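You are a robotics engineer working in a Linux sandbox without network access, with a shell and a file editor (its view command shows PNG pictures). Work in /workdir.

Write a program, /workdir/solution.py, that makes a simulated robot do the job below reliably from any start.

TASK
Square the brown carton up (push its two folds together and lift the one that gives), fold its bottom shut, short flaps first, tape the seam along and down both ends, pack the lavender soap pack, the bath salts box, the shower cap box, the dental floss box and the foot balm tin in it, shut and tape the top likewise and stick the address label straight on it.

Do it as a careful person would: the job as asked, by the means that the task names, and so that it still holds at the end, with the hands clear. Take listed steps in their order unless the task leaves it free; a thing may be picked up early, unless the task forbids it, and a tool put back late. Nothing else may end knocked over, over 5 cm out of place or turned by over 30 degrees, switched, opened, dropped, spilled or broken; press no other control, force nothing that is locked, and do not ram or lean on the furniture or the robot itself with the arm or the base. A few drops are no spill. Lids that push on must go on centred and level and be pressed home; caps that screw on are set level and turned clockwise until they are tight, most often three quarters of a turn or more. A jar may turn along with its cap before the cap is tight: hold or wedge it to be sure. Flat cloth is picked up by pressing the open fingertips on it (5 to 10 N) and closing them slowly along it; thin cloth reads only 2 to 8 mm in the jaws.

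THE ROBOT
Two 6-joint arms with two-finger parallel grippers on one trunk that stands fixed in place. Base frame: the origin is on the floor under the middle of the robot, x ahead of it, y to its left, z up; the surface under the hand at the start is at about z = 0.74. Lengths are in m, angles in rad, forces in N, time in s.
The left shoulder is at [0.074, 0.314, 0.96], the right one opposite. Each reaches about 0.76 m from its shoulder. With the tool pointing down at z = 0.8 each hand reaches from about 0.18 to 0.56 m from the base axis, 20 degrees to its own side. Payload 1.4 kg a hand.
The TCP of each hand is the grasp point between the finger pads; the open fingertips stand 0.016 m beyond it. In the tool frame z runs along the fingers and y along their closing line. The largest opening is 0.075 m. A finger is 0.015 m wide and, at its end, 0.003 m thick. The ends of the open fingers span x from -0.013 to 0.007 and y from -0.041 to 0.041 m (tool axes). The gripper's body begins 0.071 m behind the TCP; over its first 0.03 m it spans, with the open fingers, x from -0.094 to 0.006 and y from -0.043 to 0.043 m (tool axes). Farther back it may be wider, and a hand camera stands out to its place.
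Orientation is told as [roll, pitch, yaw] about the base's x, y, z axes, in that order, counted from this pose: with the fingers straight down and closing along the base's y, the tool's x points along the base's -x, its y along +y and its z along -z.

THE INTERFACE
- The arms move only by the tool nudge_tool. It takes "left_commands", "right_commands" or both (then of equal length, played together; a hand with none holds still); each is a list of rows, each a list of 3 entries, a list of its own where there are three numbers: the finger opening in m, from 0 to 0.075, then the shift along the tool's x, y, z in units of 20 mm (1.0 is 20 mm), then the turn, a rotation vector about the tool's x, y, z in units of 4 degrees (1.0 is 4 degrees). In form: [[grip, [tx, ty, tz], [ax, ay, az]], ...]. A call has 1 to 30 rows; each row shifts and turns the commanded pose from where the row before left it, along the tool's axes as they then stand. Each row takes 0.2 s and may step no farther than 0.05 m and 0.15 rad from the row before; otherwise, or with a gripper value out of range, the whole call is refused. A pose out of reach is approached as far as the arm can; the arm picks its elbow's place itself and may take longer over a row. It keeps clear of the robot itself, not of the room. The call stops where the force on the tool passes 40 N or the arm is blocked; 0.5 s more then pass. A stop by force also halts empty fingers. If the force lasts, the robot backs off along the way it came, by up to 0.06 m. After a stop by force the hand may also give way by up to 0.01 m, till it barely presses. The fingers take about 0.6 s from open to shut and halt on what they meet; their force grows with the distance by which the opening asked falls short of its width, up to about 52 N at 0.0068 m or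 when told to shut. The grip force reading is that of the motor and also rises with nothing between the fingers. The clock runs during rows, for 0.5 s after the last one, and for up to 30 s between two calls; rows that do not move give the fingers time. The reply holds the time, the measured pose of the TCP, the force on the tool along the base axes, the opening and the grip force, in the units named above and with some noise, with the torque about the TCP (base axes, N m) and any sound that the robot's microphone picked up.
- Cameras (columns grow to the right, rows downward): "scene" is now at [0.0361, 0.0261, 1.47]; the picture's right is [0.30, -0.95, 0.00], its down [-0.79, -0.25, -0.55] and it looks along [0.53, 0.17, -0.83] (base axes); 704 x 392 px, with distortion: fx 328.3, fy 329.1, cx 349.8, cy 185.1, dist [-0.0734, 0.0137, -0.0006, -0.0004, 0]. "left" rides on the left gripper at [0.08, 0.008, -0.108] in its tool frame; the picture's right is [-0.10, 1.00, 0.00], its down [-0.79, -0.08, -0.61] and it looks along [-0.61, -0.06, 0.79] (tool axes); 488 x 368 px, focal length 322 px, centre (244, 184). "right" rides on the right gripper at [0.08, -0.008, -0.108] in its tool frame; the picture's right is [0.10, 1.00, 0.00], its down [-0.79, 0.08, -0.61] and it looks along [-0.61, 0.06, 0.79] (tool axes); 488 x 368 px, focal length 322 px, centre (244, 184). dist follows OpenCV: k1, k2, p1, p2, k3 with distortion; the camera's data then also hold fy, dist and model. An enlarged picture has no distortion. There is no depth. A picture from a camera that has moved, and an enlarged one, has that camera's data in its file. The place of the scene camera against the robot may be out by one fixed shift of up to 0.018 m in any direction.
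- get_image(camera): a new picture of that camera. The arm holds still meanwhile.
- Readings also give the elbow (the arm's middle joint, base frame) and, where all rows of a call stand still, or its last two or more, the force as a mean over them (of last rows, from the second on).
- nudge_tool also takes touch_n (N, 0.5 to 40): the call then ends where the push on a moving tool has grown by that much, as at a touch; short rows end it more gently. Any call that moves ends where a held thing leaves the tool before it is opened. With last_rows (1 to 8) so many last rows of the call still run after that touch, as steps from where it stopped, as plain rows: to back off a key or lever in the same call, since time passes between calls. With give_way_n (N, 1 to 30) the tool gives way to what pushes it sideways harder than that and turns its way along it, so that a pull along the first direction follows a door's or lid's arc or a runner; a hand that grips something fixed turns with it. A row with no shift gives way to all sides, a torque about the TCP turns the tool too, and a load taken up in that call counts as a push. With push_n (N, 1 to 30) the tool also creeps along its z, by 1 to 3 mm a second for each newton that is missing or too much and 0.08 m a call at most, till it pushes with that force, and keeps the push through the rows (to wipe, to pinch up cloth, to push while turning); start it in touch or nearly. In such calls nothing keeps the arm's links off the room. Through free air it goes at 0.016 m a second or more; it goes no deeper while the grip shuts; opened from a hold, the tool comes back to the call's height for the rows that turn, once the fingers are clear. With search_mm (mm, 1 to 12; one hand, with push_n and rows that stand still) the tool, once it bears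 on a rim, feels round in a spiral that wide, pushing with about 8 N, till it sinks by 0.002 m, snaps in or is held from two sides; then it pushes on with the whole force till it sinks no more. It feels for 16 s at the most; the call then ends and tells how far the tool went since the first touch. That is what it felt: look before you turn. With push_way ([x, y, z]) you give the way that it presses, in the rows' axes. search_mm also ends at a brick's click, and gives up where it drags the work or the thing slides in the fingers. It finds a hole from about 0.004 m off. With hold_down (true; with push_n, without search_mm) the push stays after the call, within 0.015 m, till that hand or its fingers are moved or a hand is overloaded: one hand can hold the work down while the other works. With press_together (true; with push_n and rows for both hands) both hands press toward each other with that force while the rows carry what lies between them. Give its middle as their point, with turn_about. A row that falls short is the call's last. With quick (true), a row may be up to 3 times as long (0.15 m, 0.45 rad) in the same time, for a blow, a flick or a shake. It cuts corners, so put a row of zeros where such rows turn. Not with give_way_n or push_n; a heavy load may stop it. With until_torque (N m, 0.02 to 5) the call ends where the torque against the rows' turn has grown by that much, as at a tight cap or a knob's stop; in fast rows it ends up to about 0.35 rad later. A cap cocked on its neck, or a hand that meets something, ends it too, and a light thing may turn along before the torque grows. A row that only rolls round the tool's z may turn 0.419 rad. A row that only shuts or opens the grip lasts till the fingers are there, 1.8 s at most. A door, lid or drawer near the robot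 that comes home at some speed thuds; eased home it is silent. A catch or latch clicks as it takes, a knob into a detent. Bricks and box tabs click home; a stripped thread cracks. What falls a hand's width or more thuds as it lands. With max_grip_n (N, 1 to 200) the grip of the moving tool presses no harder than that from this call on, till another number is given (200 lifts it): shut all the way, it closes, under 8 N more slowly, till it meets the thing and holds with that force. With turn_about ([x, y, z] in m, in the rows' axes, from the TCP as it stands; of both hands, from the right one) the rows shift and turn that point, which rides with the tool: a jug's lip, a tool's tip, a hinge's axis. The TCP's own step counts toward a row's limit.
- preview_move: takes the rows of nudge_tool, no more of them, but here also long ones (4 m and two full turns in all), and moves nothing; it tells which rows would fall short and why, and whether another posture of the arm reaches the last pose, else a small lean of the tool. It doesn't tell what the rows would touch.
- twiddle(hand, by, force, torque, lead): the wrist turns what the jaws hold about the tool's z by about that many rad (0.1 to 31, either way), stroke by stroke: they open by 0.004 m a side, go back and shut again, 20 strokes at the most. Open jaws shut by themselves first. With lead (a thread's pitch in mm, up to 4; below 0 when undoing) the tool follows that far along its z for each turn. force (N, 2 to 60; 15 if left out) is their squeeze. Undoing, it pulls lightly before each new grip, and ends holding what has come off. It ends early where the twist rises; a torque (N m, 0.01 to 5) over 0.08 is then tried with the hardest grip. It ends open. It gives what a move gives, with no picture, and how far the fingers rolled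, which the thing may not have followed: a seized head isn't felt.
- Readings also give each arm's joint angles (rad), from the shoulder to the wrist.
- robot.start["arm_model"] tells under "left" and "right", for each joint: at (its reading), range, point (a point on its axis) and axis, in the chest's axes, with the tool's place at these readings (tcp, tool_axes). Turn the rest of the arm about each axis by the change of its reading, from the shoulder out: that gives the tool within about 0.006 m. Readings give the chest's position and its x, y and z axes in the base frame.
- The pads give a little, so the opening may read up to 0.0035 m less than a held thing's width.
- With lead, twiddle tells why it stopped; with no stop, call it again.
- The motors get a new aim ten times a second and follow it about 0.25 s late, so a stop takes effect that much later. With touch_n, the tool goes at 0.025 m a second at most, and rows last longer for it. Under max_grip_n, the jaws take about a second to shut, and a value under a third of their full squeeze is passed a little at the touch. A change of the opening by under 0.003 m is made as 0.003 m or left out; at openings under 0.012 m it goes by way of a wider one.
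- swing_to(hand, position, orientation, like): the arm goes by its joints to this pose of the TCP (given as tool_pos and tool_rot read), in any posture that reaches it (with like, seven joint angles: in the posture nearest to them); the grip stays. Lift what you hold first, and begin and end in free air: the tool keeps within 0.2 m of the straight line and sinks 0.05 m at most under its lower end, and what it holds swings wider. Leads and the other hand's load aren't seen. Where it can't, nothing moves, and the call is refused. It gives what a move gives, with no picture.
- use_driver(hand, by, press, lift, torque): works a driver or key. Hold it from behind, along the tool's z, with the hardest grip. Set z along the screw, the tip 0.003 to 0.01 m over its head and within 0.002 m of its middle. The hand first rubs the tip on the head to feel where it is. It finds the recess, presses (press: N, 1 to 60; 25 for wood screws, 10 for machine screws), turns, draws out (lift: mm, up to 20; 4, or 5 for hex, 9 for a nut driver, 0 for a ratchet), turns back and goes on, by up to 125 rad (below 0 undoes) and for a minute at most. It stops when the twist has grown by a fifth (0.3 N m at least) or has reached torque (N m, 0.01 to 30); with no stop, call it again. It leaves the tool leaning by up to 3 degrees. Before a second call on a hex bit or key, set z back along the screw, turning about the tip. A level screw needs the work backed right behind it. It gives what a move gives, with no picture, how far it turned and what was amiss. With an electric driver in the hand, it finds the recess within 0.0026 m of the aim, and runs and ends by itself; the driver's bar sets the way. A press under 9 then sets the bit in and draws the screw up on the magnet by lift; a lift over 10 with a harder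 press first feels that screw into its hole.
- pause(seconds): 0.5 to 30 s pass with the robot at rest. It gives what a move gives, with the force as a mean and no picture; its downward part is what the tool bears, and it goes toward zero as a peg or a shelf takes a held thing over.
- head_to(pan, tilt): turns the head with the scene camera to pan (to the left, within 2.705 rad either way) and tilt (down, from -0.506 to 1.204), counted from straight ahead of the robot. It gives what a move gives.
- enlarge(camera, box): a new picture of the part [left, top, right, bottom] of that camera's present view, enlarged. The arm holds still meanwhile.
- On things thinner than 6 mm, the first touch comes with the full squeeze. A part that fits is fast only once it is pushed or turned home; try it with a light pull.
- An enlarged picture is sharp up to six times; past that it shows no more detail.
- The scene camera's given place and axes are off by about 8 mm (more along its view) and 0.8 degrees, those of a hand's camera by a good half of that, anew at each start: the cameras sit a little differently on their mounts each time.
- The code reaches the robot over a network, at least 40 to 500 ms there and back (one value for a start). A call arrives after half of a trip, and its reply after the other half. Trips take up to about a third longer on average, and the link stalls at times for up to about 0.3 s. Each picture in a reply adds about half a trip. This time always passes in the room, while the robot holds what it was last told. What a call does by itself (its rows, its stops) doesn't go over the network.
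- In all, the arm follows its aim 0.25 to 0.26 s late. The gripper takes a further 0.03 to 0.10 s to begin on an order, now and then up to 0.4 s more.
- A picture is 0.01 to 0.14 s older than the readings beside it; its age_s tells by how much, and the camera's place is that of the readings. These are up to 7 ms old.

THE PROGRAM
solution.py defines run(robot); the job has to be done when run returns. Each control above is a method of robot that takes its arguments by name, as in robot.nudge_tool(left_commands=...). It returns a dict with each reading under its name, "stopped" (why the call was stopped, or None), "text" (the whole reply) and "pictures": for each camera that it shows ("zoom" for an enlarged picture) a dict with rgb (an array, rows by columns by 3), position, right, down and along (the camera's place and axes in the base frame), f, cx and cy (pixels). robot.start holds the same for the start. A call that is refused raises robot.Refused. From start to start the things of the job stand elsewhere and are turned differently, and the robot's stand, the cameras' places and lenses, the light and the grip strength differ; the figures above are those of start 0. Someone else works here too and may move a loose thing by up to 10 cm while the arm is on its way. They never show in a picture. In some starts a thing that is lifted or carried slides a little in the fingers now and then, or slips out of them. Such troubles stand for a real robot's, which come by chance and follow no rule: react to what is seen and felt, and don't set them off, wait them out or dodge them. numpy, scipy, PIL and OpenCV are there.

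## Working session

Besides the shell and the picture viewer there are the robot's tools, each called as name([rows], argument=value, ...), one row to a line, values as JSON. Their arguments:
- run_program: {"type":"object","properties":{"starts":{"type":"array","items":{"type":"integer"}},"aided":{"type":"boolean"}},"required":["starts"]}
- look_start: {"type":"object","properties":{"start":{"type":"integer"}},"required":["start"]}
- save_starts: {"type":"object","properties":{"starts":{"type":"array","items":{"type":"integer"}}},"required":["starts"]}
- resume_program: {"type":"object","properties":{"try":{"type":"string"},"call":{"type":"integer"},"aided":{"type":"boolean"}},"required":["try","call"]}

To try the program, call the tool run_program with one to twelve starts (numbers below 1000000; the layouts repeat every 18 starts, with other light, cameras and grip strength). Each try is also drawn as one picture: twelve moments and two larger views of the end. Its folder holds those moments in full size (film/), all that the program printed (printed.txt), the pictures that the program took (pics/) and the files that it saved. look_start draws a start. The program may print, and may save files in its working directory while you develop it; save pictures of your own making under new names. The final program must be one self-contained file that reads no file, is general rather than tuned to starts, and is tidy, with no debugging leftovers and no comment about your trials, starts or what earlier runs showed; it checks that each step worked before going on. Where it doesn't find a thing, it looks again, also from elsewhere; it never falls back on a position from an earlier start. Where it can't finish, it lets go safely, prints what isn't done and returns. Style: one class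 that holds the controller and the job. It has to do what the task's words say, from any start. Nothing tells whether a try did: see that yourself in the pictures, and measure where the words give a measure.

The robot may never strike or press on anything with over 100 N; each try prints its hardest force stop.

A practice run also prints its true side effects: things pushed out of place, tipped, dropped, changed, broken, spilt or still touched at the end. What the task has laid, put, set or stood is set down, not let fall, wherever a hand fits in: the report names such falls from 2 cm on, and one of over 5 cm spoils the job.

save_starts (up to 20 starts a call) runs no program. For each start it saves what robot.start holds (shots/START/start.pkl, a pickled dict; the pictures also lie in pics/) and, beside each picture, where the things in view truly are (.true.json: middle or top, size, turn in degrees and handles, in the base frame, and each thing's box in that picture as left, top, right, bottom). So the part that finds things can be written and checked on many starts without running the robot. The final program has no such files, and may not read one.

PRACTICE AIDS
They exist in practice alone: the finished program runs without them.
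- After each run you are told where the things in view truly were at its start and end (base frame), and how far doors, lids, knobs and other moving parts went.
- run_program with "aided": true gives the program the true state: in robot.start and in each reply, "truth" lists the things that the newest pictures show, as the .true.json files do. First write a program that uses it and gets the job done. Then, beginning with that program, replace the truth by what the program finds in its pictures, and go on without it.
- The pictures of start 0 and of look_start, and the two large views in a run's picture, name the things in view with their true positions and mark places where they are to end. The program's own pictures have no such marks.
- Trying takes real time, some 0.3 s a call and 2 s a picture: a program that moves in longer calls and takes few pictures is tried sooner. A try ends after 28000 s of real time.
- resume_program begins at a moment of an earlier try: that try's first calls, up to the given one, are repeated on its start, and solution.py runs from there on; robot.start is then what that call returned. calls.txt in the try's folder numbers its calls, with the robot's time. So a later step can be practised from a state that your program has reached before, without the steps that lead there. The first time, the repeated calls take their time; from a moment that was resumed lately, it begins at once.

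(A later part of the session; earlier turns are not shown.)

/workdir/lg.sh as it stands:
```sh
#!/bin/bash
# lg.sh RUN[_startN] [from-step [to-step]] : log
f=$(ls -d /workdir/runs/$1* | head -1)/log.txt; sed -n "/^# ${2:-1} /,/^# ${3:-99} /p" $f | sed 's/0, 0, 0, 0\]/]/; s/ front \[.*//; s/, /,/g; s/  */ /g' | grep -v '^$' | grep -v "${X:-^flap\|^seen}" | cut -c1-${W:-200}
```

```bash
cd /workdir && cat src/e_move.py
```

```text
    # ---------------------------------------------------------------- moving the carton between both hands

    def is_shut(self):
        return self.flaps[UPPER, ::2].min() > 75

    def hull(self):
        """The block that holds the carton, in the carton's frame."""
        corners = corners_of(carton_panels(self.shear, self.flaps))
        return block(corners.min(0), corners.max(0))

    def standing_room(self, cartons, more=()):
        """The room that the standing carton and its upper flaps have at some poses."""
        middle, half = block((-0.114, -0.079, -0.126), (0.114, 0.079, 0.05))
        flaps = corners_of(placed(cartons, carton_panels(self.shear, self.flaps)[4:8]))
        return np.minimum(self.berth(cartons @ middle, half, more), self.free_space(flaps) - 0.01)

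    def best_place(self, rating, ranges, enough, period):
        """The x, y and yaw at which the carton stands best for a step, as near as can be to where it is."""
        near, now = self.carton, yaw_of(self.carton)

        def anywhere(x, y, yaw, *choice):
            carton = flat_pose(x, y, yaw, near[2, 3])
            away = np.hypot(x - near[0, 3], y - near[1, 3]) + 0.002 * np.abs(yaw - now)
            room = self.standing_room(carton, placed(self.homes['gun'], GUN_BLOCKS))
            return np.minimum(rating(carton, *choice), room) - 0.005 * away[:, 0]

        places = [(0.28, 0.52), (-0.3, 0.15), (now - period / 2, now + period / 2)]
        spot, rate = self.search(anywhere, places + ranges, enough)
        print('!there', np.round(spot, 3), r1([rate]))
        return spot[:3], rate

    def arrange(self, rating, ranges, enough, period=180):
        """The best numbers for a step, as rating(carton, *numbers) judges. Where need be, the carton is moved first."""
        for attempt in range(5):
            choice, rate = self.search(lambda *choice: rating(self.carton, *choice), ranges, enough)
            print('!here', np.round(choice, 3), r1([rate]))
            if rate >= enough or self.is_shut() and not self.packed:
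                self.demand(rate, 'work on the carton')
                return choice
            spot, better = self.best_place(rating, ranges, enough, period)
            if rate >= max(better - 0.001 - 0.002 * attempt, enough - 0.012):
                return choice
            if self.is_shut():
                self.slide(spot, period, 2 * HINGE[0] + CARD, (0.095, 0.055))
                self.look_over()
            else:
                self.drag(*spot, period)
        raise Trouble('there is no place on the table where the arms can work on the carton')

    def flap_hold(self, wall, along, side, skew):
        return flap_frame(self.shear, wall, self.flaps[UPPER, wall]) @ flap_grip(along, GRIP_DEPTH, side, skew)

    def glance(self, hand):
        """Lines a hand up with the carton by a picture of its own. The correction lasts till the hand travels on."""
        picture, spread = self.hand_picture(hand), np.r_[POSTURE_ERRORS, np.where(self.flaps[UPPER] < 75, 2, 0.01)]

        def flaps(x):
            return self.flaps + [x[6:], [0] * 4]

        def camera(picture, x):
            return self.camera_of(picture, {hand: self.errors[hand] + np.r_[x[:6], np.zeros(6)]})

        first = np.r_[self.rough_errors([picture], POSTURE_ERRORS), np.zeros(4)]
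        x, (share,) = self.fit_outline([picture], lambda x: placed(self.carton, carton_panels(self.shear, flaps(x))),
                                       np.zeros(10), spread, (14, 10, 6, 4, 3), camera, first)
        print('!glance', hand, r1((apply(forward(hand, self.aim[hand] + x[:6]), Z * .04) - apply(self.aimed(hand), Z * .04)) @ self.aimed(hand)[:3, :3]), r1(x[6:], 1), r1([np.linalg.norm(x / spread) / 10, share], 100))
        if share < 0.4:
            self.confirm()
            return
        self.flaps = flaps(x)
        self.read_flaps({**picture, 'pose': camera(picture, x)}, 12)
        self.trim(hand, self.trims[hand] + x[:6])

    def flap_opening(self):
        """How wide the fingers open to take a long flap. Two that are bent in leave little room between them."""
        return 0.04 if self.flaps[UPPER, ::2].sum() < 70 else 0.024

    def flap_room(self, wall, along, side, skew):
        """How far the open hand stays from the carton on its way to a grip on a flap."""
        balls = hand_balls(self.flap_opening())
        centres = apply(self.flap_hold(wall, along, side, skew) @ off_flap(skew, vec(0, 0.017, 0.034, 0.05)),
                        balls[:, :3])
        return np.min([(block_distance(panel, centres) - balls[:, 3]).min((-1, -2))
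                       for panel in carton_panels(self.shear, self.flaps)[:8]], 0)

    def take_flap(self, hand, hold, skew=0):
        """Grips a flap at a hold that is given in the carton's frame."""
        self.travel(hand, self.carton @ hold @ off_flap(skew), self.flap_opening())
        self.glance(hand)
        self.follow(hand, self.carton @ hold @ off_flap(skew, vec(0.047, 0.043, 0.037, 0.029, 0.019, 0.008, 0)))
        self.grip(hand, 0, max_grip_n=200)
        self.check_flap(hand)

    def has_flap(self, hand):
        self.rep('flap',0)
        return 0.001 < self.state[hand + '_grip_width'] < 0.008

    def check_flap(self, hand):
        if not self.has_flap(hand):
            raise Trouble('the flap is not between the fingers')

    def leave_flap(self, hand, skew=0, distance=0.048):
        self.grip(hand, 0.024)
        self.move(hand, self.aimed(hand) @ off_flap(skew, distance), 0.012)

    def dragging_rates(self, cartons, most):
        """The room that each grip for dragging has on a way of the carton, given the most that it can have."""
        panels, rates = carton_panels(self.shear, self.flaps)[:8], np.where(most > -0.006, 0.0, -1)
        for (hand, wall), row in zip(DRAGGERS, rates):
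            poses, some = cartons @ self.flap_hold(wall, *DRAG_GRIPS.T[..., None]), row == 0
            row[some] = np.minimum(inverse(hand, poses[some])[1].min(-1), 0)
            if (some := row == 0).any():
                others = placed(cartons, panels[4:4 + wall] + panels[5 + wall:])
                row[some] = np.minimum(self.rate(hand, poses[some], (), opening=0.004, other=False, more=others),
                                       self.rate(hand, poses[some, -1:] @ off_flap(DRAG_GRIPS[some, 2:]), (),
                                                 opening=0.036, other=False))
        return np.minimum(np.minimum(rates, 0.008) - 0.003 * np.abs(DRAG_GRIPS[:, 0]), most)

    def plan_dragging(self, x, y, yaw, period):
        """The first leg and its grip, on the shortest way over some random stops to near a place and turn."""
        height = self.carton[2, 3]
        scatter = np.linspace(0, (0.03, 0.04, 12), 60) * self.random.normal(size=(60, 3))
        goals = vec(x, y, yaw + period * np.arange(60)) + scatter
        stops = np.vstack([goals, self.random.uniform((0.3, -0.28, 0), (0.54, 0.15, 360), (900, 3))])
        stops = stops[self.standing_room(flat_pose(*stops.T[..., None], height)) > -0.004][:260]
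        stops = np.vstack([(*self.carton[:2, 3], yaw_of(self.carton)), stops])
        most = np.array([self.flap_room(wall, *DRAG_GRIPS.T[..., None]) + 0.002 for _, wall in DRAGGERS])
        rates = np.array([self.dragging_rates(flat_pose(*stop, height)[None], most) for stop in stops], np.float32)
        rooms = np.array([np.minimum(one, rates).max((1, 2)) for one in rates])
        legs, grips = wrap(stops - stops[:, None]), {}
        misses = np.hypot(*(stops[:, :2] - (x, y)).T) + 0.002 * np.abs(wrap(stops[:, 2] - yaw, period))

        def way(a, b, count):
            return flat_pose(*(stops[a] + np.linspace(0, legs[a, b], count)).T, height)

        for _ in range(400):
            costs = 1 + np.linalg.norm(legs * (2, 2, 0.002), axis=2) + 300 * np.maximum(0.006 - rooms, 0)
            totals, before = dijkstra(costs, indices=0, return_predecessors=True)
            path = [1 + (totals + 40 * misses)[1:].argmin()]
            while path[0]:
                path.insert(0, before[path[0]])
            unchecked = [leg for leg in zip(path, path[1:]) if leg not in grips]
            if not unchecked:
                break
            for a, b in unchecked:
                cartons = way(a, b, 8)[1:]
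                grips[a, b] = self.dragging_rates(cartons, np.minimum(rates[a], rates[b]))
                rooms[a, b] = min(grips[a, b].max(), self.standing_room(cartons) + 0.008)
        self.demand(rooms[0, path[1]], 'move the carton')
        dragger, grip = divmod(grips[0, path[1]].argmax(), len(DRAG_GRIPS))
        print('!drag', _, r1(rooms[path[:-1], path[1:]]), *DRAGGERS[dragger], np.round(DRAG_GRIPS[grip], 2), *[r1(stops[k] * (1, 1, .001)) for k in path[1:]], r1([misses[path[-1]]]))
        return way(0, path[1], max(14, int(abs(legs[0, path[1], 2]) / 5))), *DRAGGERS[dragger], DRAG_GRIPS[grip]

    def drag(self, *goal):
        """Takes the carton by a long flap and slides it toward a place and turn."""
        cartons, hand, wall, grip = self.plan_dragging(*goal)
        hold = self.flap_hold(wall, *grip)
        self.park(OTHER[hand])
        self.take_flap(hand, hold, grip[2])
        cartons = pose(np.linspace(place(self.carton - cartons[0]), 0, len(cartons))) @ cartons
        self.follow(hand, raised(cartons, 0.005) @ hold, push=0.5 * self.weight * Z)
        self.carton = cartons[-1]
        self.move(hand, raised(self.carton, -0.001) @ hold)
        self.leave_flap(hand, grip[2])
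        self.look_over()

    def berth(self, T, half, more=()):
        """The room of a block on its way (..., poses, 4, 4), less a margin: to the things and the table's edge."""
        points = rim_of(T, half)
        small = corners_of([part for name in THINGS for part in self.room.get(name, ())] + list(more))
        gap = np.minimum(self.free_space(points), block_distance((T, half), small).min((-1, -2)))
        return np.minimum(gap - 0.012, self.on_table(points).min((-1, -2)) + 0.01)

    def tipped(self, start, way, counts, end_x, end_y, turn):
        """The carton's poses through a quarter turn about its short axis, close over the table."""
        (middle, half), x, y = self.hull(), start[..., 0, 3], start[..., 1, 3]
        keys = [(x, y, 0, 0, 0)] * 2 + [((x + end_x) / 2, (y + end_y) / 2, turn / 2, 45, 0.012),
                                        (end_x, end_y, turn, 90, 0)]
        x, y, yaw, roll, lift = glide(keys, counts)
        carton = flat_pose(x, y, yaw) @ pose(R=start[..., :3, :3]) @ spun(Y, way * roll)
        return raised(carton, TABLE + lift - corners_of([(carton @ middle, half)])[..., 2].min(-1))

    def tipping_rate(self, hand, hold, cartons, skew=0, other=False):
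        """The room for a hand that tips the carton. Where given, the other hand's joints count at the start."""
        (middle, half), poses = self.hull(), cartons @ hold
        ends = poses[:, ::4] @ off_flap(skew)
        rooms = [self.rate(hand, poses, (), opening=0.004, other=False, more=placed(cartons, carton_panels(90.0)[:4])),
                 self.rate(hand, ends, (), opening=0.036, other=False),
                 self.berth(cartons[:, 1:] @ middle, half) - 0.005]
        if other is not False:
            rooms.append(self.rate(hand, joined(poses[:, :1], poses[:, :1], ends[:, :1]), (), opening=0.036,
                                   other=other))
        return np.min(rooms, 0)

    def upright_rate(self, hand, wall, start, way, mate, along, side, skew, *end):
        """How well a hand takes the carton, which stands on its end, over from its mate's pose and tips it upright."""
        cartons, mates = self.tipped(start, way, (1, 2, 2), *end), mate @ moved(0, 0, vec(0, -0.06, 0))
        room = self.tipping_rate(hand, self.flap_hold(wall, along, side, skew), cartons, skew,
                                 inverse(OTHER[hand], mates)[0])
        room = np.minimum(room, self.flap_room(wall, along, side, skew) + 0.004)
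        return np.minimum(room, 0.012) + 0.1 * self.packing_rate(cartons[:, -1:])

    def tip_over(self, hand, hold, way, end):
        """Turns the carton, which a hand holds by a flap, through a quarter turn and sets it down."""
        cartons = self.tipped(self.carton, way, (1, 9, 9), *end)
        self.stands = [cartons[-1], self.carton]
        self.load[hand] = np.r_[self.weight * 0.7 * Z, place(inv(hold))]
        self.follow(hand, raised(cartons, 0.003) @ hold)
        self.load[hand], self.carton = None, cartons[-1]
        self.move(hand, raised(self.carton, -0.001) @ hold, 0.002)
        self.check_flap(hand)

    def press_on(self, hand, hold):
        self.move(hand, hold, 0.008)
        self.follow(hand, [hold] * 3, push=np.outer(vec(0.3, 0.7, 1), -HOLD_DOWN * Z))

    def ease_off(self, hand):
        """Ends a push and draws the fingers off along their own length, so that the card does not come along."""
        hold = self.aimed(hand)
        self.follow(hand, [hold, hold] + list(hold @ moved(0, 0, vec(-0.005, -0.011, -0.018))) + [lifted(hold)])

    def hold_down(self, hand, mates, push):
        """Presses a hand on the taped top, clear of the other hand's poses and ready to bear that hand's push."""
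        top = self.carton @ spun(X, 180) @ moved(0, 0, HINGE[0] + CARD / 2)
        mate, near = inverse(OTHER[hand], mates)[0], apply(inv(top), place(mates[-1]))
        mate[1] += bend_for(OTHER[hand], mate[1], push)

        def rating(x, y, azimuth, tilt, spin):
            hold = pressing(top, x, y, azimuth, tilt, spin)
            room = self.rate(hand, joined(hold, hold, lifted(hold)), push=-HOLD_DOWN * Z - push, opening=HOLD_OPENING,
                             other=mate, more=self.panels()[:4])
            away = 0.02 * np.abs(x - near[0] / 2) + 0.1 * np.abs(y - 0.7 * near[1])
            return np.minimum(room, 0.015) - (5e-5 * tilt + 0.06 * edgewise(hold) + away)[:, 0]

        choice, rate = self.search(rating, [(-0.08, 0.08), (-0.055, 0.055), (-180, 180), (0, 55), (-180, 180)], 0.005)
        print('!hold', np.round(choice, 2), r1([rate]))
        self.demand(rate + 0.01, 'hold the carton down')
        self.travel(hand, lifted(pressing(top, *choice)), HOLD_OPENING)
        self.press_on(hand, pressing(top, *choice))

    def corner_rate(self, hand, carton, wall, end):
        """The room for a hand that comes to the end of a lower long flap. The carton's z points down."""
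        poses = carton @ moved(end * (1 - wall) * vec(0, 0.045), 0, 0) @ corner_grip(wall, end, 0.03, 50)
        return self.rate(hand, poses, ('table',), other=False, more=[(PLATE[0], PLATE[1] + 0.006)])

    def plan_turning(self):
        """The hand, the wall, the corner and the numbers with which the carton is best stood on an end wall."""
        def best(hand, wall, end, next_wall):
            def rating(height, tilt, *choice):
                hold, way = corner_grip(wall, end, height, tilt), end * (1 - wall)
                cartons = self.tipped(self.carton, way, (1, 2, 2), *choice[:3])
                entry = self.carton @ moved(0.045 * way, 0, 0) @ hold
                return np.min([self.tipping_rate(hand, hold, cartons) + 0.004,
                               self.rate(hand, entry, other=False, more=[(PLATE[0], PLATE[1] + 0.006)]),
                               self.upright_rate(OTHER[hand], next_wall, cartons[:, -1:], way, cartons[:, -1:] @ hold,
                                                 *choice[3:])], 0)

            choice, rate = self.search(rating, [(0.022, 0.033), (46, 58)] + TIPPING_RANGES[3:] + TIPPING_RANGES, 0.004)
            return rate, hand, wall, end, choice

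        options = [best(hand, wall, end, next_wall) for hand in HANDS for wall in (FRONT, BACK) for end in (-1, 1)
                   if self.corner_rate(hand, self.carton, wall, end) > -0.015
                   for next_wall in (FRONT, BACK)]
        return max(options, key=lambda option: option[0], default=[-1, 'left', 0, 0, 0])

    def shove(self, goal):
        """Pushes the carton, which stands on its open flaps, by a long wall so that it slides and swings to a goal."""
        (middle, half), foot = self.hull(), flat_pose(*self.carton[:2, 3], yaw_of(self.carton), self.carton[2, 3])

        def way(count, side, along, distance, *lean):
            steps = np.linspace(-0.25, 1.25, count)
            slid = -np.sign(side) * distance * steps.clip(0, 1) / (1 + (along / SWING) ** 2)
            feet = foot @ flat_pose(0, slid, slid * along / SWING ** 2 / DEG, 0)
            across = np.sign(side) * (WIDTH / 2 + CARD + 0.1 * np.abs(steps - steps.clip(0, 1)))
            return feet @ inv(foot) @ self.carton, feet @ moved(along, across, -0.025) @ leaning(*lean)

        def rating(hand, *choice):
            cartons, poses = way(7, *choice)
            room = np.minimum(self.berth(cartons @ middle, half) + 0.008,
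                              self.rate(hand, poses, opening=0, other=False, more=[(cartons @ middle, half)]))
            return np.minimum(room, 0.006) - 0.05 * apart(cartons[:, -1], goal)

        ranges = [(-1, 1), (-0.095, 0.095), (0, 0.1), (-180, 180), (20, 80), (-180, 180)]
        hand, choice, rate = max(((hand, *self.search(partial(rating, hand), ranges, 0.005)) for hand in HANDS),
                                 key=lambda option: option[2])
        print('!shove', hand, np.round(choice, 3), r1([rate]))
        self.demand(rate, 'push the carton back')
        cartons, poses = way(30, *choice)
        self.travel(hand, poses[0], 0)
        self.follow(hand, poses)
        self.carton = cartons[-1]
        self.look_over(2, 0)

    def stand_on_end(self):
        """One hand holds the carton down; the other grips a lower long flap's end, tips the carton and keeps hold."""
        rate, hand, wall, end, choice = self.plan_turning()
        if rate < -0.004 and self.turnable is not None:
            self.shove(self.turnable)
            rate, hand, wall, end, choice = self.plan_turning()
        print('!end', r1([rate]), hand, wall, end, np.round(choice, 2))
        self.demand(rate, 'turn the carton over')
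        hold, mate = corner_grip(wall, end, *choice[:2]), OTHER[hand]
        outward, across = (self.carton @ wall_frame(90.0, wall))[:3, :2].T * end
        push, drift = -(3.5 + self.failures % 3) * outward, np.zeros(3)

        def entry(gaps):
            return pose(np.outer(gaps, outward) + drift) @ self.carton @ hold

        self.travel(hand, entry(0.045)[0], 0.046)
        self.hold_down(mate, entry([0.045, 0, 0]), push)
        self.glance(hand)
        # The inner finger bends the short flap out of its way, and is steered so as not to slide off it.
        for gaps in np.split(np.linspace(0.044, 0, 15), 5) + [np.zeros(2)]:
            pushes = np.outer(np.clip(1 - gaps / 0.025, 0, 1), push)
            self.play({hand: self.steps(hand, entry(gaps), push=pushes),
                       mate: self.steps(mate, [self.aimed(mate)] * len(gaps), push=-pushes - HOLD_DOWN * Z)})
            drift += 0.6 * across * (across @ place(self.carton @ hold - self.tool(hand)))
            self.rep('in',0)
        self.follow(hand, [self.aimed(hand)] * 2, 0, push=push, max_grip_n=200)
        self.play({hand: self.steps(hand, [self.carton @ hold]),
                   mate: self.steps(mate, [self.aimed(mate)], push=-HOLD_DOWN * Z)})
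        if not self.has_flap(hand):
            self.follow(hand, entry(np.linspace(0, 0.045, 8)), 0.012)
        self.ease_off(mate)
        self.park(mate)
        self.check_flap(hand)
        self.tip_over(hand, hold, end * (1 - wall), choice[2:5])
        return hand

    def stand_upright(self, holder):
        """Takes the carton, which stands on its end, over from the hand that may still hold it, and tips it upright."""
        way = np.sign(self.carton[2, 0])

        def best(hand, wall):
            rating = partial(self.upright_rate, hand, wall, self.carton, way, self.aimed(OTHER[hand]))
            choice, rate = self.search(rating, TIPPING_RANGES, 0.004)
            return rate, hand, wall, choice

        for attempt in range(4):
            self.survey([self.scene_picture(place(self.carton), 0.24)], (0.012, 0.012, 0), (1, 1, 5), 0,
                        [[3, 8] * 2, [0] * 4], (30, 20, 12, 6, 3, 3))
            options = [best(hand, wall) for hand in HANDS if hand != holder for wall in (FRONT, BACK)]
            rate, hand, wall, choice = max(options, key=lambda option: option[0])
            print('!upright', r1([rate]), hand, wall, np.round(choice, 2))
            hold = self.flap_hold(wall, *choice[:3])
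            with suppress(Trouble):
                self.take_flap(hand, hold, choice[2])
                break
            print('?handover')
            self.leave_flap(hand, choice[2])
            self.park(hand)
        if holder:
            self.leave_flap(holder, 0, 0.07)
            self.park(holder)
        self.check_flap(hand)
        self.tip_over(hand, hold, way, choice[3:])
        self.leave_flap(hand, choice[2])

    def change_ends(self):
        self.carton, self.shear, self.flaps = self.carton @ spun(Y, 180), 90.0, np.array([[0.0] * 4, [90.0] * 4])

    def can_turn(self):
        """Tells whether the carton could be turned over from where it stands, once its bottom is shut."""
        present = self.carton, self.shear, self.flaps
        self.change_ends()
        rate = self.plan_turning()[0]
        print('!canturn', r1([rate]))
        self.carton, self.shear, self.flaps = present
        self.turnable = self.carton if rate > 0.001 else None
        return rate > 0.001

    def turn_over(self):
        """Turns the carton onto its taped bottom in two quarter turns, from however it stands by now."""
        if self.is_shut():
            self.change_ends()
        for self.carton in self.stands:
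            with suppress(Trouble):
                self.look_over(2, 0)
                break
        holder = self.stand_on_end() if self.carton[2, 2] < -0.5 else None
        if self.carton[2, 2] < 0.5:
            self.stand_upright(holder)
        self.carton = flat_pose(*self.carton[:2, 3], yaw_of(self.carton), TABLE + HINGE[0] + CARD / 2)
        self.look_over(5)
```

```bash
cd /workdir && for s in 42 24 60; do echo == $s; W=170 X='^seen\|^\[ \|^!ripple' ./lg.sh 138_start$s 7 8 | grep '^!there\|^!drag\|^?\|^#\|^!canturn' | head -14; done; cat src/f_tape.py
```

```text
== 42
# 7 taping the bottom t=832 cpu=67
!there [ 0.369 -0.3 118.318 88.108 66.045 0.03 83.598 38. 38. -0.071 45.175 -0.082 -51.93 53.273 151.923] [2]
!drag 4 [5] left 2 [-0.05 -1. 63. ] [369,-301,838] [1]
!there [ 0.369 -0.296 124.498 87.58 89.516 0.037 88.846 34.394 38. -0.07 47.37 -0.045 -36.336 53.724 44.881] [5]
!drag 1 [8] left 2 [-0.05 -1. 50.29] [369,-296,124] [0]
!canturn [6]
# 8 turning the carton over t=1110 cpu=115
== 24
# 7 taping the bottom t=714 cpu=91
!there [ 0.374 -0.109 114.646 102.602 67.13 0.043 82.92 24.1 22.544 -0.068 35.837 -0.051 -21.171 35.575 142.136] [-32]
!drag 1 [8] left 2 [-0.08 -1. 63. ] [382,-70,8756] [43]
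!there [ 0.373 -0.104 115.003 91.016 100. -0.004 84.183 23.497 23.279 -0.051 41.983 -0.041 -30.684 40.879 181.978] [-33]
!drag 1 [8] left 2 [-0.08 -1. 37.57] [377,-75,4426] [47]
!there [ 0.372 -0.107 114.092 89.65 68.838 0.036 77.382 23.961 34.624 -0.076 21.115 -0.073 -31.791 32.38 149.146] [-32]
!drag 2 [8] left 2 [ 0. -1. 37.57] [379,-78,4079] [39]
!there [ 0.378 -0.108 114.59 102.041 65.5 0.03 80.25 25.881 30.652 -0.046 26.502 -0.056 -30.107 37.619 157.097] [-32]
!drag 1 [5] left 2 [ 0. -1. 37.57] [379,-82,8757] [31]
!there [ 0.372 -0.109 113.681 93.473 67.402 0.041 87.479 27.226 35.615 -0.053 24.769 -0.065 -23.903 27.739 144.783] [-33]
!drag 4 [6] left 2 [ 0. -1. 37.57] [362,-75,7685] [60]
? step 7 there is no place on the table where the arms can work on the carton tape:2557 arrange:1937
!there [ 0.372 -0.107 114.376 96.781 68.816 0.029 85.561 27.023 34.427 -0.065 22.243 -0.067 -7.641 23.928 113.497] [-33]
!drag 1 [8] left 2 [ 0. -1. 37.57] [392,-77,9834] [35]
== 60
# 7 taping the bottom t=584 cpu=56
!there [ 0.334 -0.103 230.661 0.183 -0.073 44.146 80.204] [4]
!drag 1 [8,8] left 2 [-0.05 -1. 63. ] [343,-114,150] [334,-103,231] [0]
!there [ 0.347 -0.116 103.646 -0.667 -0.69 73.438 80.847] [5]
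!drag 1 [8] left 2 [ 0. -1. 37.57] [347,-116,104] [0]
!there [ 0.349 -0.165 117.723 87.28 92.434 0.027 78.41 36.544 37.473 -0.064 37.49 -0.06 -64.654 54.13 158.159] [-26]
!drag 1 [8] left 2 [-0.08 -1. 37.57] [369,-111,10557] [59]
!there [ 0.373 -0.141 113.993 91.561 75.84 0.025 86.114 22.512 31.223 -0.058 23.828 -0.082 -21.839 35.767 158.352] [-27]
!drag 1 [7] left 2 [-0.08 -1. 37.57] [341,-123,6233] [38]
!there [ 0.376 -0.145 113.874 97.93 95.43 0.026 81.377 24.362 22. -0.053 23.442 -0.082 -24.388 38.725 163.512] [-25]
!drag 3 [7] left 2 [-0.08 -1. 37.57] [384,-112,8388] [45]
!there [ 0.353 -0.172 115.714 93.84 65. 0.017 82.535 25.551 29.967 -0.054 27.213 -0.059 -39.98 36.814 168.156] [-26]
!drag 15 [8] left 2 [-0.05 -1. 63. ] [364,-90,120] [91]
!there [ 0.365 -0.152 121.41 91.609 75.131 -0.006 73.912 32.527 34.81 -0.054 39.004 -0.077 -20.393 43.746 40. ] [-29]

    # ---------------------------------------------------------------- carrying things

    def take(self, hand, name, grasp, opening):
        """Comes down on a thing that lies on the table, grips it and lifts it."""
        self.travel(hand, lifted(self.things[name] @ grasp, HOVER), opening)
        if not self.still_there(name, hand):
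            raise Trouble(f'the {name} has been moved')
        goal = self.things[name] @ grasp
        self.follow(hand, lifted(goal, HOVER * vec(1, 0.8, 0.6, 0.4, 0.22, 0.1, 0.03, 0)))
        self.grip(hand, 0, max_grip_n=GOODS_GRIP if name in GOODS else 200)
        self.carried[hand] = name, grasp, max(self.state[hand + '_grip_width'], 0.017)
        self.check_grip(hand)
        self.homes.setdefault(name, self.things[name])
        del self.room[name]
        self.held[hand] = balls_of(grasp, self.sizes.get(name))
        self.load[hand] = np.r_[Z, 0, 0, 0] if name in GOODS else np.r_[3.4 * Z, apply(inv(grasp), (0.02, 0, 0.028))]
        self.move(hand, raised(goal, 0.08), 0.015)
        self.check_grip(hand)

    def holding(self, hand):
        name, _, width = self.carried[hand]
        least, most = (width - 0.012, 0.072) if name in GOODS else (width - 0.002, 0.026)
        return least < self.state[hand + '_grip_width'] < most

    def check_grip(self, hand):
        if not self.holding(hand):
            raise Trouble(f'the {self.carried[hand][0]} is not between the fingers')

    def release(self, hand, opening):
        self.grip(hand, opening)
        self.carried[hand] = self.held[hand] = self.load[hand] = None

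    def lay(self, hand, spot):
        """Sets what the hand carries down on the table."""
        name, grasp, _ = self.carried[hand]
        self.travel(hand, raised(spot @ grasp, 0.05))
        self.move(hand, raised(spot @ grasp, 0.002), 0.01)
        self.load[hand] = None
        self.move(hand, spot @ grasp)
        self.check_grip(hand)
        self.release(hand, min(self.state[hand + '_grip_width'] + 0.038, OPEN))
        self.put(name, spot)
        self.move(hand, raised(spot @ grasp, 0.08))

    # ---------------------------------------------------------------- the tape gun

    def carrying_rate(self, spot, along, tilt):
        ways = joined(*(around(T @ carrying(along, tilt)) for T in (self.things['gun'], spot)))
        room = self.rate('right', ways, ('tips', 'gun'), opening=0.06, other=False)
        return np.minimum(room, 0.018) - (0.1 * np.abs(along + 0.062) + 1e-4 * np.abs(tilt - 20))[:, 0]

    def gun_lies_at(self, spot):
        change = inv(spot) @ self.find('gun')
        return np.linalg.norm(place(change)) < 0.025 and abs(yaw_of(change)) < 12

    def move_gun(self, spot):
        """Takes the gun to a place on the table and makes sure that it lies there."""
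        if self.gun_lies_at(spot):
            return
        choice, rate = self.search(lambda *choice: self.carrying_rate(spot, *choice), CARRYING_RANGES)
        print('!carry', np.round(choice, 3), r1([rate]))
        self.take('right', 'gun', carrying(*choice), 0.06)
        self.lay('right', spot)
        self.park('right')
        if not self.gun_lies_at(spot):
            raise Trouble('the tape gun does not lie where it should')

    def taking_rate(self, spot):
        return self.rate('right', around(spot @ TAPING), ('tips', 'gun'), opening=0.06, other=False)

    def turning_place(self):
        """A free place where the gun can be laid down with the one grasp and taken with the other."""
        carton, = placed(self.carton, [self.hull()])

        def rating(x, y, yaw, *choice):
            spot = self.table @ flat_pose(x, y, yaw, 0)
            points = apply(spot, GUN_BALLS[:, :3])
            gaps = np.min([self.free_space(points, ('gun',)), self.on_table(points).min((-1, -2)),
                           block_distance(carton, points).min((-1, -2))], 0)
            room = np.minimum(self.taking_rate(spot), gaps - 0.02)
            return np.minimum(room, 0.018) + self.carrying_rate(spot, *choice) - 0.05 * points[..., 1].max((-1, -2))

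        choice, rate = self.search(rating, [(-0.3, 0.1), (-0.78, -0.35), (-130, 130)] + CARRYING_RANGES, 0.05)
        print('!park', np.round(choice, 3), r1([rate]))
        return self.table @ flat_pose(*choice[:3], 0)

    def lay_gun_ready(self):
        """Unless the gun can be taken for taping as it lies, and lies out of the way, turns it round."""
        if self.taking_rate(self.things['gun']) < 0.008 or self.things['gun'][1, 3] > -0.5:
            self.move_gun(self.turning_place())
        self.homes.setdefault('gun', self.things['gun'])

    def taping_poses(self, carton, press_x, press_tilt, hold_x, azimuth, tilt, spin):
        """The seam, and where the left hand first presses the flaps shut and later holds the carton down."""
        seam = seam_of(carton)
        return seam, pressing(seam, press_x, 0, 0, press_tilt), pressing(seam, hold_x, 0.052, azimuth, tilt, spin)

    def taping_rate(self, shunned, carton, first, second, change_x, third, fourth, last, *left):
        seam, press, hold = self.taping_poses(carton, *left)
        box = [block((-0.1135, -0.0785, -0.2), (0.1135, 0.0785, 0), seam)]
        keys = [(0.15, -TAIL, first), (0.15, -TAIL, first), (ROLLED, 0.02, first), (0.105, 0.012, second),
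                (change_x, 0.012, third), (-0.08, 0.012, fourth), (-0.1135, 0.012, fourth),
                (-ROLLED, -LAST_TAIL, last), (-ROLLED - 0.015, -LAST_TAIL, CUTTING)]
        gun = gun_at(seam, *glide(keys, (1, 1, 1, 2, 2, 1, 1, 2))) @ TAPING
        presses, holds = raised(press, vec(0, 0.08)), joined(hold, lifted(hold))
        options = dict(ignore=('gun',), opening=HANDLE_WIDTH, held=balls_of(TAPING))
        holding = inverse('left', holds)[0]
        room = np.min([self.rate('left', joined(presses, holds), ('tips', 'gun'), -SHUTTING * Z, opening=0.05,
                                 other=False, more=box),
                       self.rate('right', gun[:, :5], other=inverse('left', press)[0], **options),
                       self.rate('right', gun[:, 4:5], other=holding[:, 1:], **options),
                       self.rate('right', gun[:, 4:], other=holding[:, :1], **options),
                       self.rate('right', gun[:, 7:9], push=roller_push(seam, vec(-2, ALONG_WALL), vec(-ALONG_TOP, -2)),
                                 other=False, **options)], 0)
        arm, radii = arm_balls('left', holding[:, :1], 0)
        handle = apply(gun[:, 5:] @ inv(TAPING), GUN_BALLS[:1, :3])
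        gaps = ball_gap(arm[..., 3:12, :], radii[3:12], handle, GUN_BALLS[:1, 3])
        room = np.minimum(room, gaps.min(-1) - HANDLE_ROOM)
        along = vec(0, -6, -3, 0, 0, 0, 0, -2, 6, 6, 0)
        pushes = roller_push(seam, along, vec(0, 0, -6, -8, -8, -8, -8, -8, -2, 0, 0))
        for left_pose, force, part in ((press, SHUTTING, slice(5)), (hold, HOLD_DOWN, slice(4, None))):
            gap = commanded_gap(left_pose, counter_push(seam, along[part], force), gun[:, part], pushes[..., part, :])
            room = np.minimum(room, gap - 0.018)
        if not self.packed:
            corners = [self.corner_rate('right', carton @ spun(Y, 180), wall, end) for wall in (FRONT, BACK)
                       for end in (-1, 1)]
            room = np.minimum(room, np.max(corners, 0) + 0.004)
        askew = np.maximum(np.abs(wrap(yaw_of(carton) + 47, 180)) - 18, 0)
        close = 0 if self.faces_column() else np.maximum(0.43 - carton[..., 0, 3], 0)
        awkward = 0.2 * close + 5e-4 * askew + 0.06 * edgewise(hold)
        for other in shunned:
            awkward = awkward + 0.2 * np.maximum(0.1 - apart(carton, other, 0.005), 0)
        if not self.packed:
            # Held down at a corner, the empty carton swings round when the roller pushes.
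            awkward = awkward + 0.08 * np.maximum(-0.045 - left[2], 0)
        return np.minimum(room, 0.016) - (awkward + 3e-5 * (left[1] + left[4] + np.abs(first - 92))
                                          + 1e-5 * (np.abs(first - second) + np.abs(second - third)))[:, 0]

    def roller(self, seam):
        return apply(inv(seam) @ self.tool('right') @ inv(TAPING), ROLLER)

    def roll(self, seam, point, pitch, push, steered):
        """Takes the roller on to a point in the seam's frame with a push, which the left hand helps the carton to bear.

        The roller is steered across the seam and in the given further ways.
        """
        start, goal = self.rolling[:7], np.r_[point, push, pitch]
        stages = int(np.ceil(max(*np.abs(goal - start) / np.r_[[0.012] * 3, [1.5] * 3, 7], 1)))
        gains = 0.4 * Y + 0.6 * np.abs(steered)
        for stage in range(1, stages + 1):
            miss = np.clip(self.rolling[:3] - self.roller(seam), -0.012, 0.012)
            trim = self.rolling[7:] * np.where(gains + (np.abs(push) < 2), 1, 0.75) + gains * miss
            aim = np.r_[start + (goal - start) * stage / stages, np.clip(trim, -TRIMS, TRIMS)]
            values, self.rolling = np.linspace(self.rolling, aim, 4)[1:], aim
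            poses = gun_at(seam @ pose(values[:, :3] + values[:, 7:]), 0, 0, values[:, 6]) @ TAPING
            steps = {'right': self.steps('right', poses, 0, roller_push(seam, values[:, 3], values[:, 5]))}
            if self.bearing:
                steps['left'] = self.steps('left', [self.aimed('left')] * 3,
                                           push=counter_push(seam, values[:, 3], self.bearing))
            self.play(steps)
            self.sounds += [(sound, *self.roller(seam)[::2])
                            for sound in ('rip', 'snap') if sound in self.state['text']]
            self.rollrep(seam)

    def roller_offset(self, seam):
        """How far the roller lies beside the seam. The left hand's camera sees both between its fingers."""
        picture, shares = self.hand_picture('left'), np.linspace(0, 1, 40) ** 1.5
        _, saturation, brightness = colours(picture['rgb'])

        def pixels(near, far):
            return project(picture, apply(seam, vec(-0.08 + 0.19 * shares, near + (far - near) * shares, 0)))

        def darkness(*ends):
            left, middle, right = (sample(brightness, pixels(*ends) + (gap, 0)) for gap in (-4, 0, 4))
            return np.clip(np.minimum(left, right) - middle, 0, 0.25).mean(-1)

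        grid = np.meshgrid(np.arange(-0.008, 0.008, 0.0005), np.arange(-0.02, 0.02, 0.0005))
        nears, fars = (part.reshape(-1, 1) for part in grid)
        best = darkness(nears, fars).argmax()
        card = np.median([sample(saturation, pixels(nears[best, None], fars[best]) + (gap, 0)) for gap in (-8, 8)])
        across = np.arange(-0.07, 0.04, 0.001)
        band = project(picture, apply(seam, vec(0.138, fars[best] + across, np.linspace(0.002, 0.016, 10)[:, None])))
        edges = np.correlate((sample(saturation, band) > 1.6 * card).mean(0), np.repeat([-1, 1], 10) / 10, 'same')
        offset = across[10 + edges[10:-10].argmax()] + TAPE_WIDTH / 2
        print('!offset', r1([offset, nears[best, 0], fars[best, 0]]), r1([darkness(nears[best, None], fars[best])[0], edges[10:-10].max()], 100))
        return offset if darkness(nears[best, None], fars[best]) > 0.05 and edges[10:-10].max() > 0.25 else 0.0

    def line_up(self, seam, pitch):
        """Brings the roller to the seam's far end. Gives the line that the hand follows to keep it on the seam."""
        self.travel('right', gun_at(seam, 0.15, 0, pitch) @ TAPING)
        self.rolling, self.sounds, shift = np.r_[0.15, 0, 0, 0, 0, 0, pitch, 0, 0, 0], [], 0.0
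        for _ in range(3):
            self.check_grip('right')
            self.roll(seam, (0.15, -shift, 0), pitch, 0 * X, X + Z)
            error = self.roller_offset(seam) - self.roller(seam)[1]
            change, shift = error - shift, error
            if abs(shift) > 0.018 + 0.005 * self.failures:
                raise Trouble('the tape gun has shifted in the fingers')
            if abs(change) < 0.006:
                break
        self.rolling[1] += shift
        return seam @ moved(0, -shift, 0)

    def steer_from(self, point):
        """Takes a point as the one to which the roller is steered, without changing the command."""
        self.rolling[7:] += self.rolling[:3] - point
        self.rolling[:3] = point

    def roll_up(self, seam, pitch):
        """Rolls gently up the end wall till the roller sinks in at its edge, and lifts it over lest it jump."""
        level = self.roller(seam)[0]
        for _ in range(16):
            x, _, z = self.roller(seam)
            if x < level - 0.003:
                self.steer_from(vec(x, 0, z))
                break
            self.roll(seam, self.rolling[:3] + 0.003 * Z, pitch, -GENTLY * X, Z)
        else:
            raise Trouble('the tape gun does not get up the wall')
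        if x > level - 0.018:
            self.rolling[7] = 0
            self.roll(seam, (x, 0, z), pitch, 0 * X, Z)
            for x in (x, level - 0.019, level - 0.019):
                self.roll(seam, (x, 0, z + 0.008), pitch, 0 * X, X + Z)
        self.roll(seam, (x, 0, ROLLER_RADIUS), pitch, -ALONG_TOP * Z, X)

    def roll_down(self, seam, pitch):
        """Rolls gently along the top till the roller has dropped round its end."""
        level = self.roller(seam)[2]
        for _ in range(20):
            _, aside, sunk = level * Z - self.roller(seam)
            if abs(aside) > 0.013:
                break
            if sunk > 0.018:
                return self.steer_from(vec(-ROLLED, 0, level - sunk))
            step = -0.004 * X if sunk < 0.005 else vec(-0.002, 0, -0.003)
            self.roll(seam, self.rolling[:3] + step, pitch, 1.2 * X * (sunk > 0.011) - GENTLY * Z, X * (sunk < 0.005))
        raise Trouble('the tape gun does not get round the corner')

    def flap_left_open(self):
        """Tells whether the left hand's camera sees card where a long flap would be if it stood upright."""
        picture = self.hand_picture('left')
        beside = picture['clear'] * (cv2.dilate(silhouette(picture, self.panels()), np.ones((31, 31))) == 0)
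        areas = [beside * (silhouette(picture, [flap]) > 0) for flap in placed(self.carton, carton_panels(90.0)[4:8:2])]
        print('!open', [(int(area.sum()), round(100 * (picture['card'] * area).sum() / (area.sum() + 500))) for area in areas])
        return any((picture['card'] * area).sum() > 0.27 * (area.sum() + 500) for area in areas)

    def press_shut(self, left):
        """Presses both long flaps down, each with one fingertip of the left hand, and keeps them so."""
        for _ in range(3):
            self.travel('left', raised(self.taping_poses(self.carton, *left)[1], 0.08), OPEN)
            self.glance('left')
            press, rest = self.taping_poses(self.carton, *left)[1], self.flaps[UPPER, ::2].copy()
            if rest.min() < LEAST_CREASE:
                break
            hover = pose(0.048 * Z - self.carton[:3, 1] * FLAP / 2 * np.diff(np.sin(rest * DEG))) @ press
            self.move('left', hover, 0.01)
            self.play({'left': [self.steps('left', [between(hover, press, k)], OPEN - 0.041 * k,
                                           -Z * min(SHUTTING, 2 + 26 * k))[0] for k in np.linspace(0, 1, 14)]})
            self.flaps[UPPER, ::2] = 90
            share, = self.survey([self.scene_picture(place(self.carton), 0.22)], (0.008, 0.008, 0), (0, 0, 3))
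            self.rep('shut',0)
            shut = (share > 0.7 and self.state['left_grip_width'] < 0.0365
                    and (rest.min() > 48 or not self.flap_left_open()))
            self.flaps[UPPER, ::2] = rest.clip(52)
            if shut:
                return
            print('?press', share)
            self.follow('left', raised(self.aimed('left'), np.linspace(0, 0.09, 12)))
            self.look_over(8)
        raise Trouble('the long flaps do not go down together')

    def tape(self):
        """Shuts the long flaps and runs one strip of tape up the one end, along the seam and down the other."""
        for wall in (FRONT, BACK):
            if self.flaps[UPPER, wall] < LEAST_CREASE + 2:
                self.crease(wall)
        if self.taking_rate(self.things['gun']) < 0:
            self.move_gun(self.turning_place())
        shunned = []
        while True:
            choice = self.arrange(partial(self.taping_rate, shunned), TAPING_RANGES, 0.005)
            if self.packed or len(shunned) > 2 or self.can_turn():
                break
            shunned.append(self.carton)
        first, second, change_x, third, fourth, last, *left = choice
        self.park('left')
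        self.take('right', 'gun', TAPING, 0.06)
        self.press_shut(left)
        seam, _, hold = self.taping_poses(self.carton, *left)
        seam = self.line_up(seam, first)
        try:
            self.bearing = SHUTTING
            self.run_tape(seam, hold, second, change_x, third, fourth, last)
        finally:
            self.lift_gun(seam)
            self.bearing = 0
        self.ease_off('left')
        self.park('left')
        self.lay('right', self.things['gun'])
        self.look_over()
        if not (self.is_shut() and self.taped()):
            raise Trouble('the tape does not cover the seam')

    def taped(self):
        """Tells whether the tape was heard to run unbroken, and the whole seam is deeper in colour than bare card."""
        seam = seam_of(self.carton)
        picture = self.scene_picture(place(seam), 0.16)
        points = vec(np.linspace(-0.1, 0.1, 21)[:, None], vec(-0.01, 0.01, -0.05, 0.05), 0)
        saturation = sample(colours(picture['rgb'])[1], project(picture, apply(seam, points)))
        print('!taped', r1(saturation[:, :2].min(1) / np.median(saturation[:, 2:]), 10))
        print('!tail', r1(sample(colours(picture['rgb'])[1], project(picture, apply(seam, vec(-.1135, vec(0, .05), -np.arange(.01, .08, .01)[:, None])))).T / np.median(saturation[:, 2:]), 10))
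        tails = {np.sign(x) for sound, x, z in self.sounds if sound == 'rip' and z < -0.03}
        return ((saturation[:, :2] > 1.3 * np.median(saturation[:, 2:])).all() and len(tails) == 2
                and not any(sound == 'snap' and z > -0.03 for sound, x, z in self.sounds))

    def run_tape(self, seam, hold, second, change_x, third, fourth, last):
        first, top, end = self.rolling[6], ROLLER_RADIUS * Z, vec(-ROLLED, 0, -LAST_TAIL)
        self.roll(seam, (0.145, 0, -TAIL), first, 0 * X, X + Z)
        self.roll(seam, (ROLLED + 0.002, 0, -TAIL), first, 0 * X, X + Z)
        self.roll(seam, (ROLLED, 0, -TAIL), first, -ALONG_WALL * X, Z)
        self.roll(seam, (ROLLED, 0, -0.018), first, -ALONG_WALL * X, Z)
        if not self.sounds:
            raise Trouble('the tape does not take on the wall')
        self.roll(seam, (ROLLED, 0, -0.012), first, -GENTLY * X, Z)
        self.roll_up(seam, first)
        self.roll(seam, top + 0.08 * X, second, -ALONG_TOP * Z, X)
        self.roll(seam, top + change_x * X, third, -ALONG_TOP * Z, X)
        self.flaps[UPPER, ::2], self.bearing = 90, 0
        self.ease_off('left')
        self.travel('left', lifted(hold), HOLD_OPENING)
        self.press_on('left', hold)
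        self.bearing = HOLD_DOWN
        self.rep('hold',0)
        self.roll(seam, top - 0.08 * X, fourth, -ALONG_TOP * Z, X)
        self.roll(seam, top - 0.094 * X, fourth, -GENTLY * Z, X)
        self.roll_down(seam, fourth)
        self.roll(seam, self.rolling[:3] - 0.012 * Z, fourth, ALONG_WALL * X, Z)
        self.roll(seam, end, last, ALONG_WALL * X, Z)
        for pitch in np.arange(last + 6, CUTTING, 5):
            self.roll(seam, end, pitch, ALONG_WALL * X, Z)
            if 'snap' in self.state['text']:
                break
        self.rep('cut',0)

    def lift_gun(self, seam):
        """Takes the roller off the carton, from wherever it has got to."""
        if not self.holding('right'):
            return
        (x, _, z), pitch = self.rolling[:3], self.rolling[6]
        self.roll(seam, (x, 0, z), pitch, 0 * X, Z)
        self.roll(seam, (x + 0.024 * np.sign(x), 0, z) if z < 0.008 else (x, 0, z + 0.02), pitch, 0 * X, Z)
        self.move('right', raised(self.aimed('right'), min(0.05 - z, 0.1)), 0.012)
```

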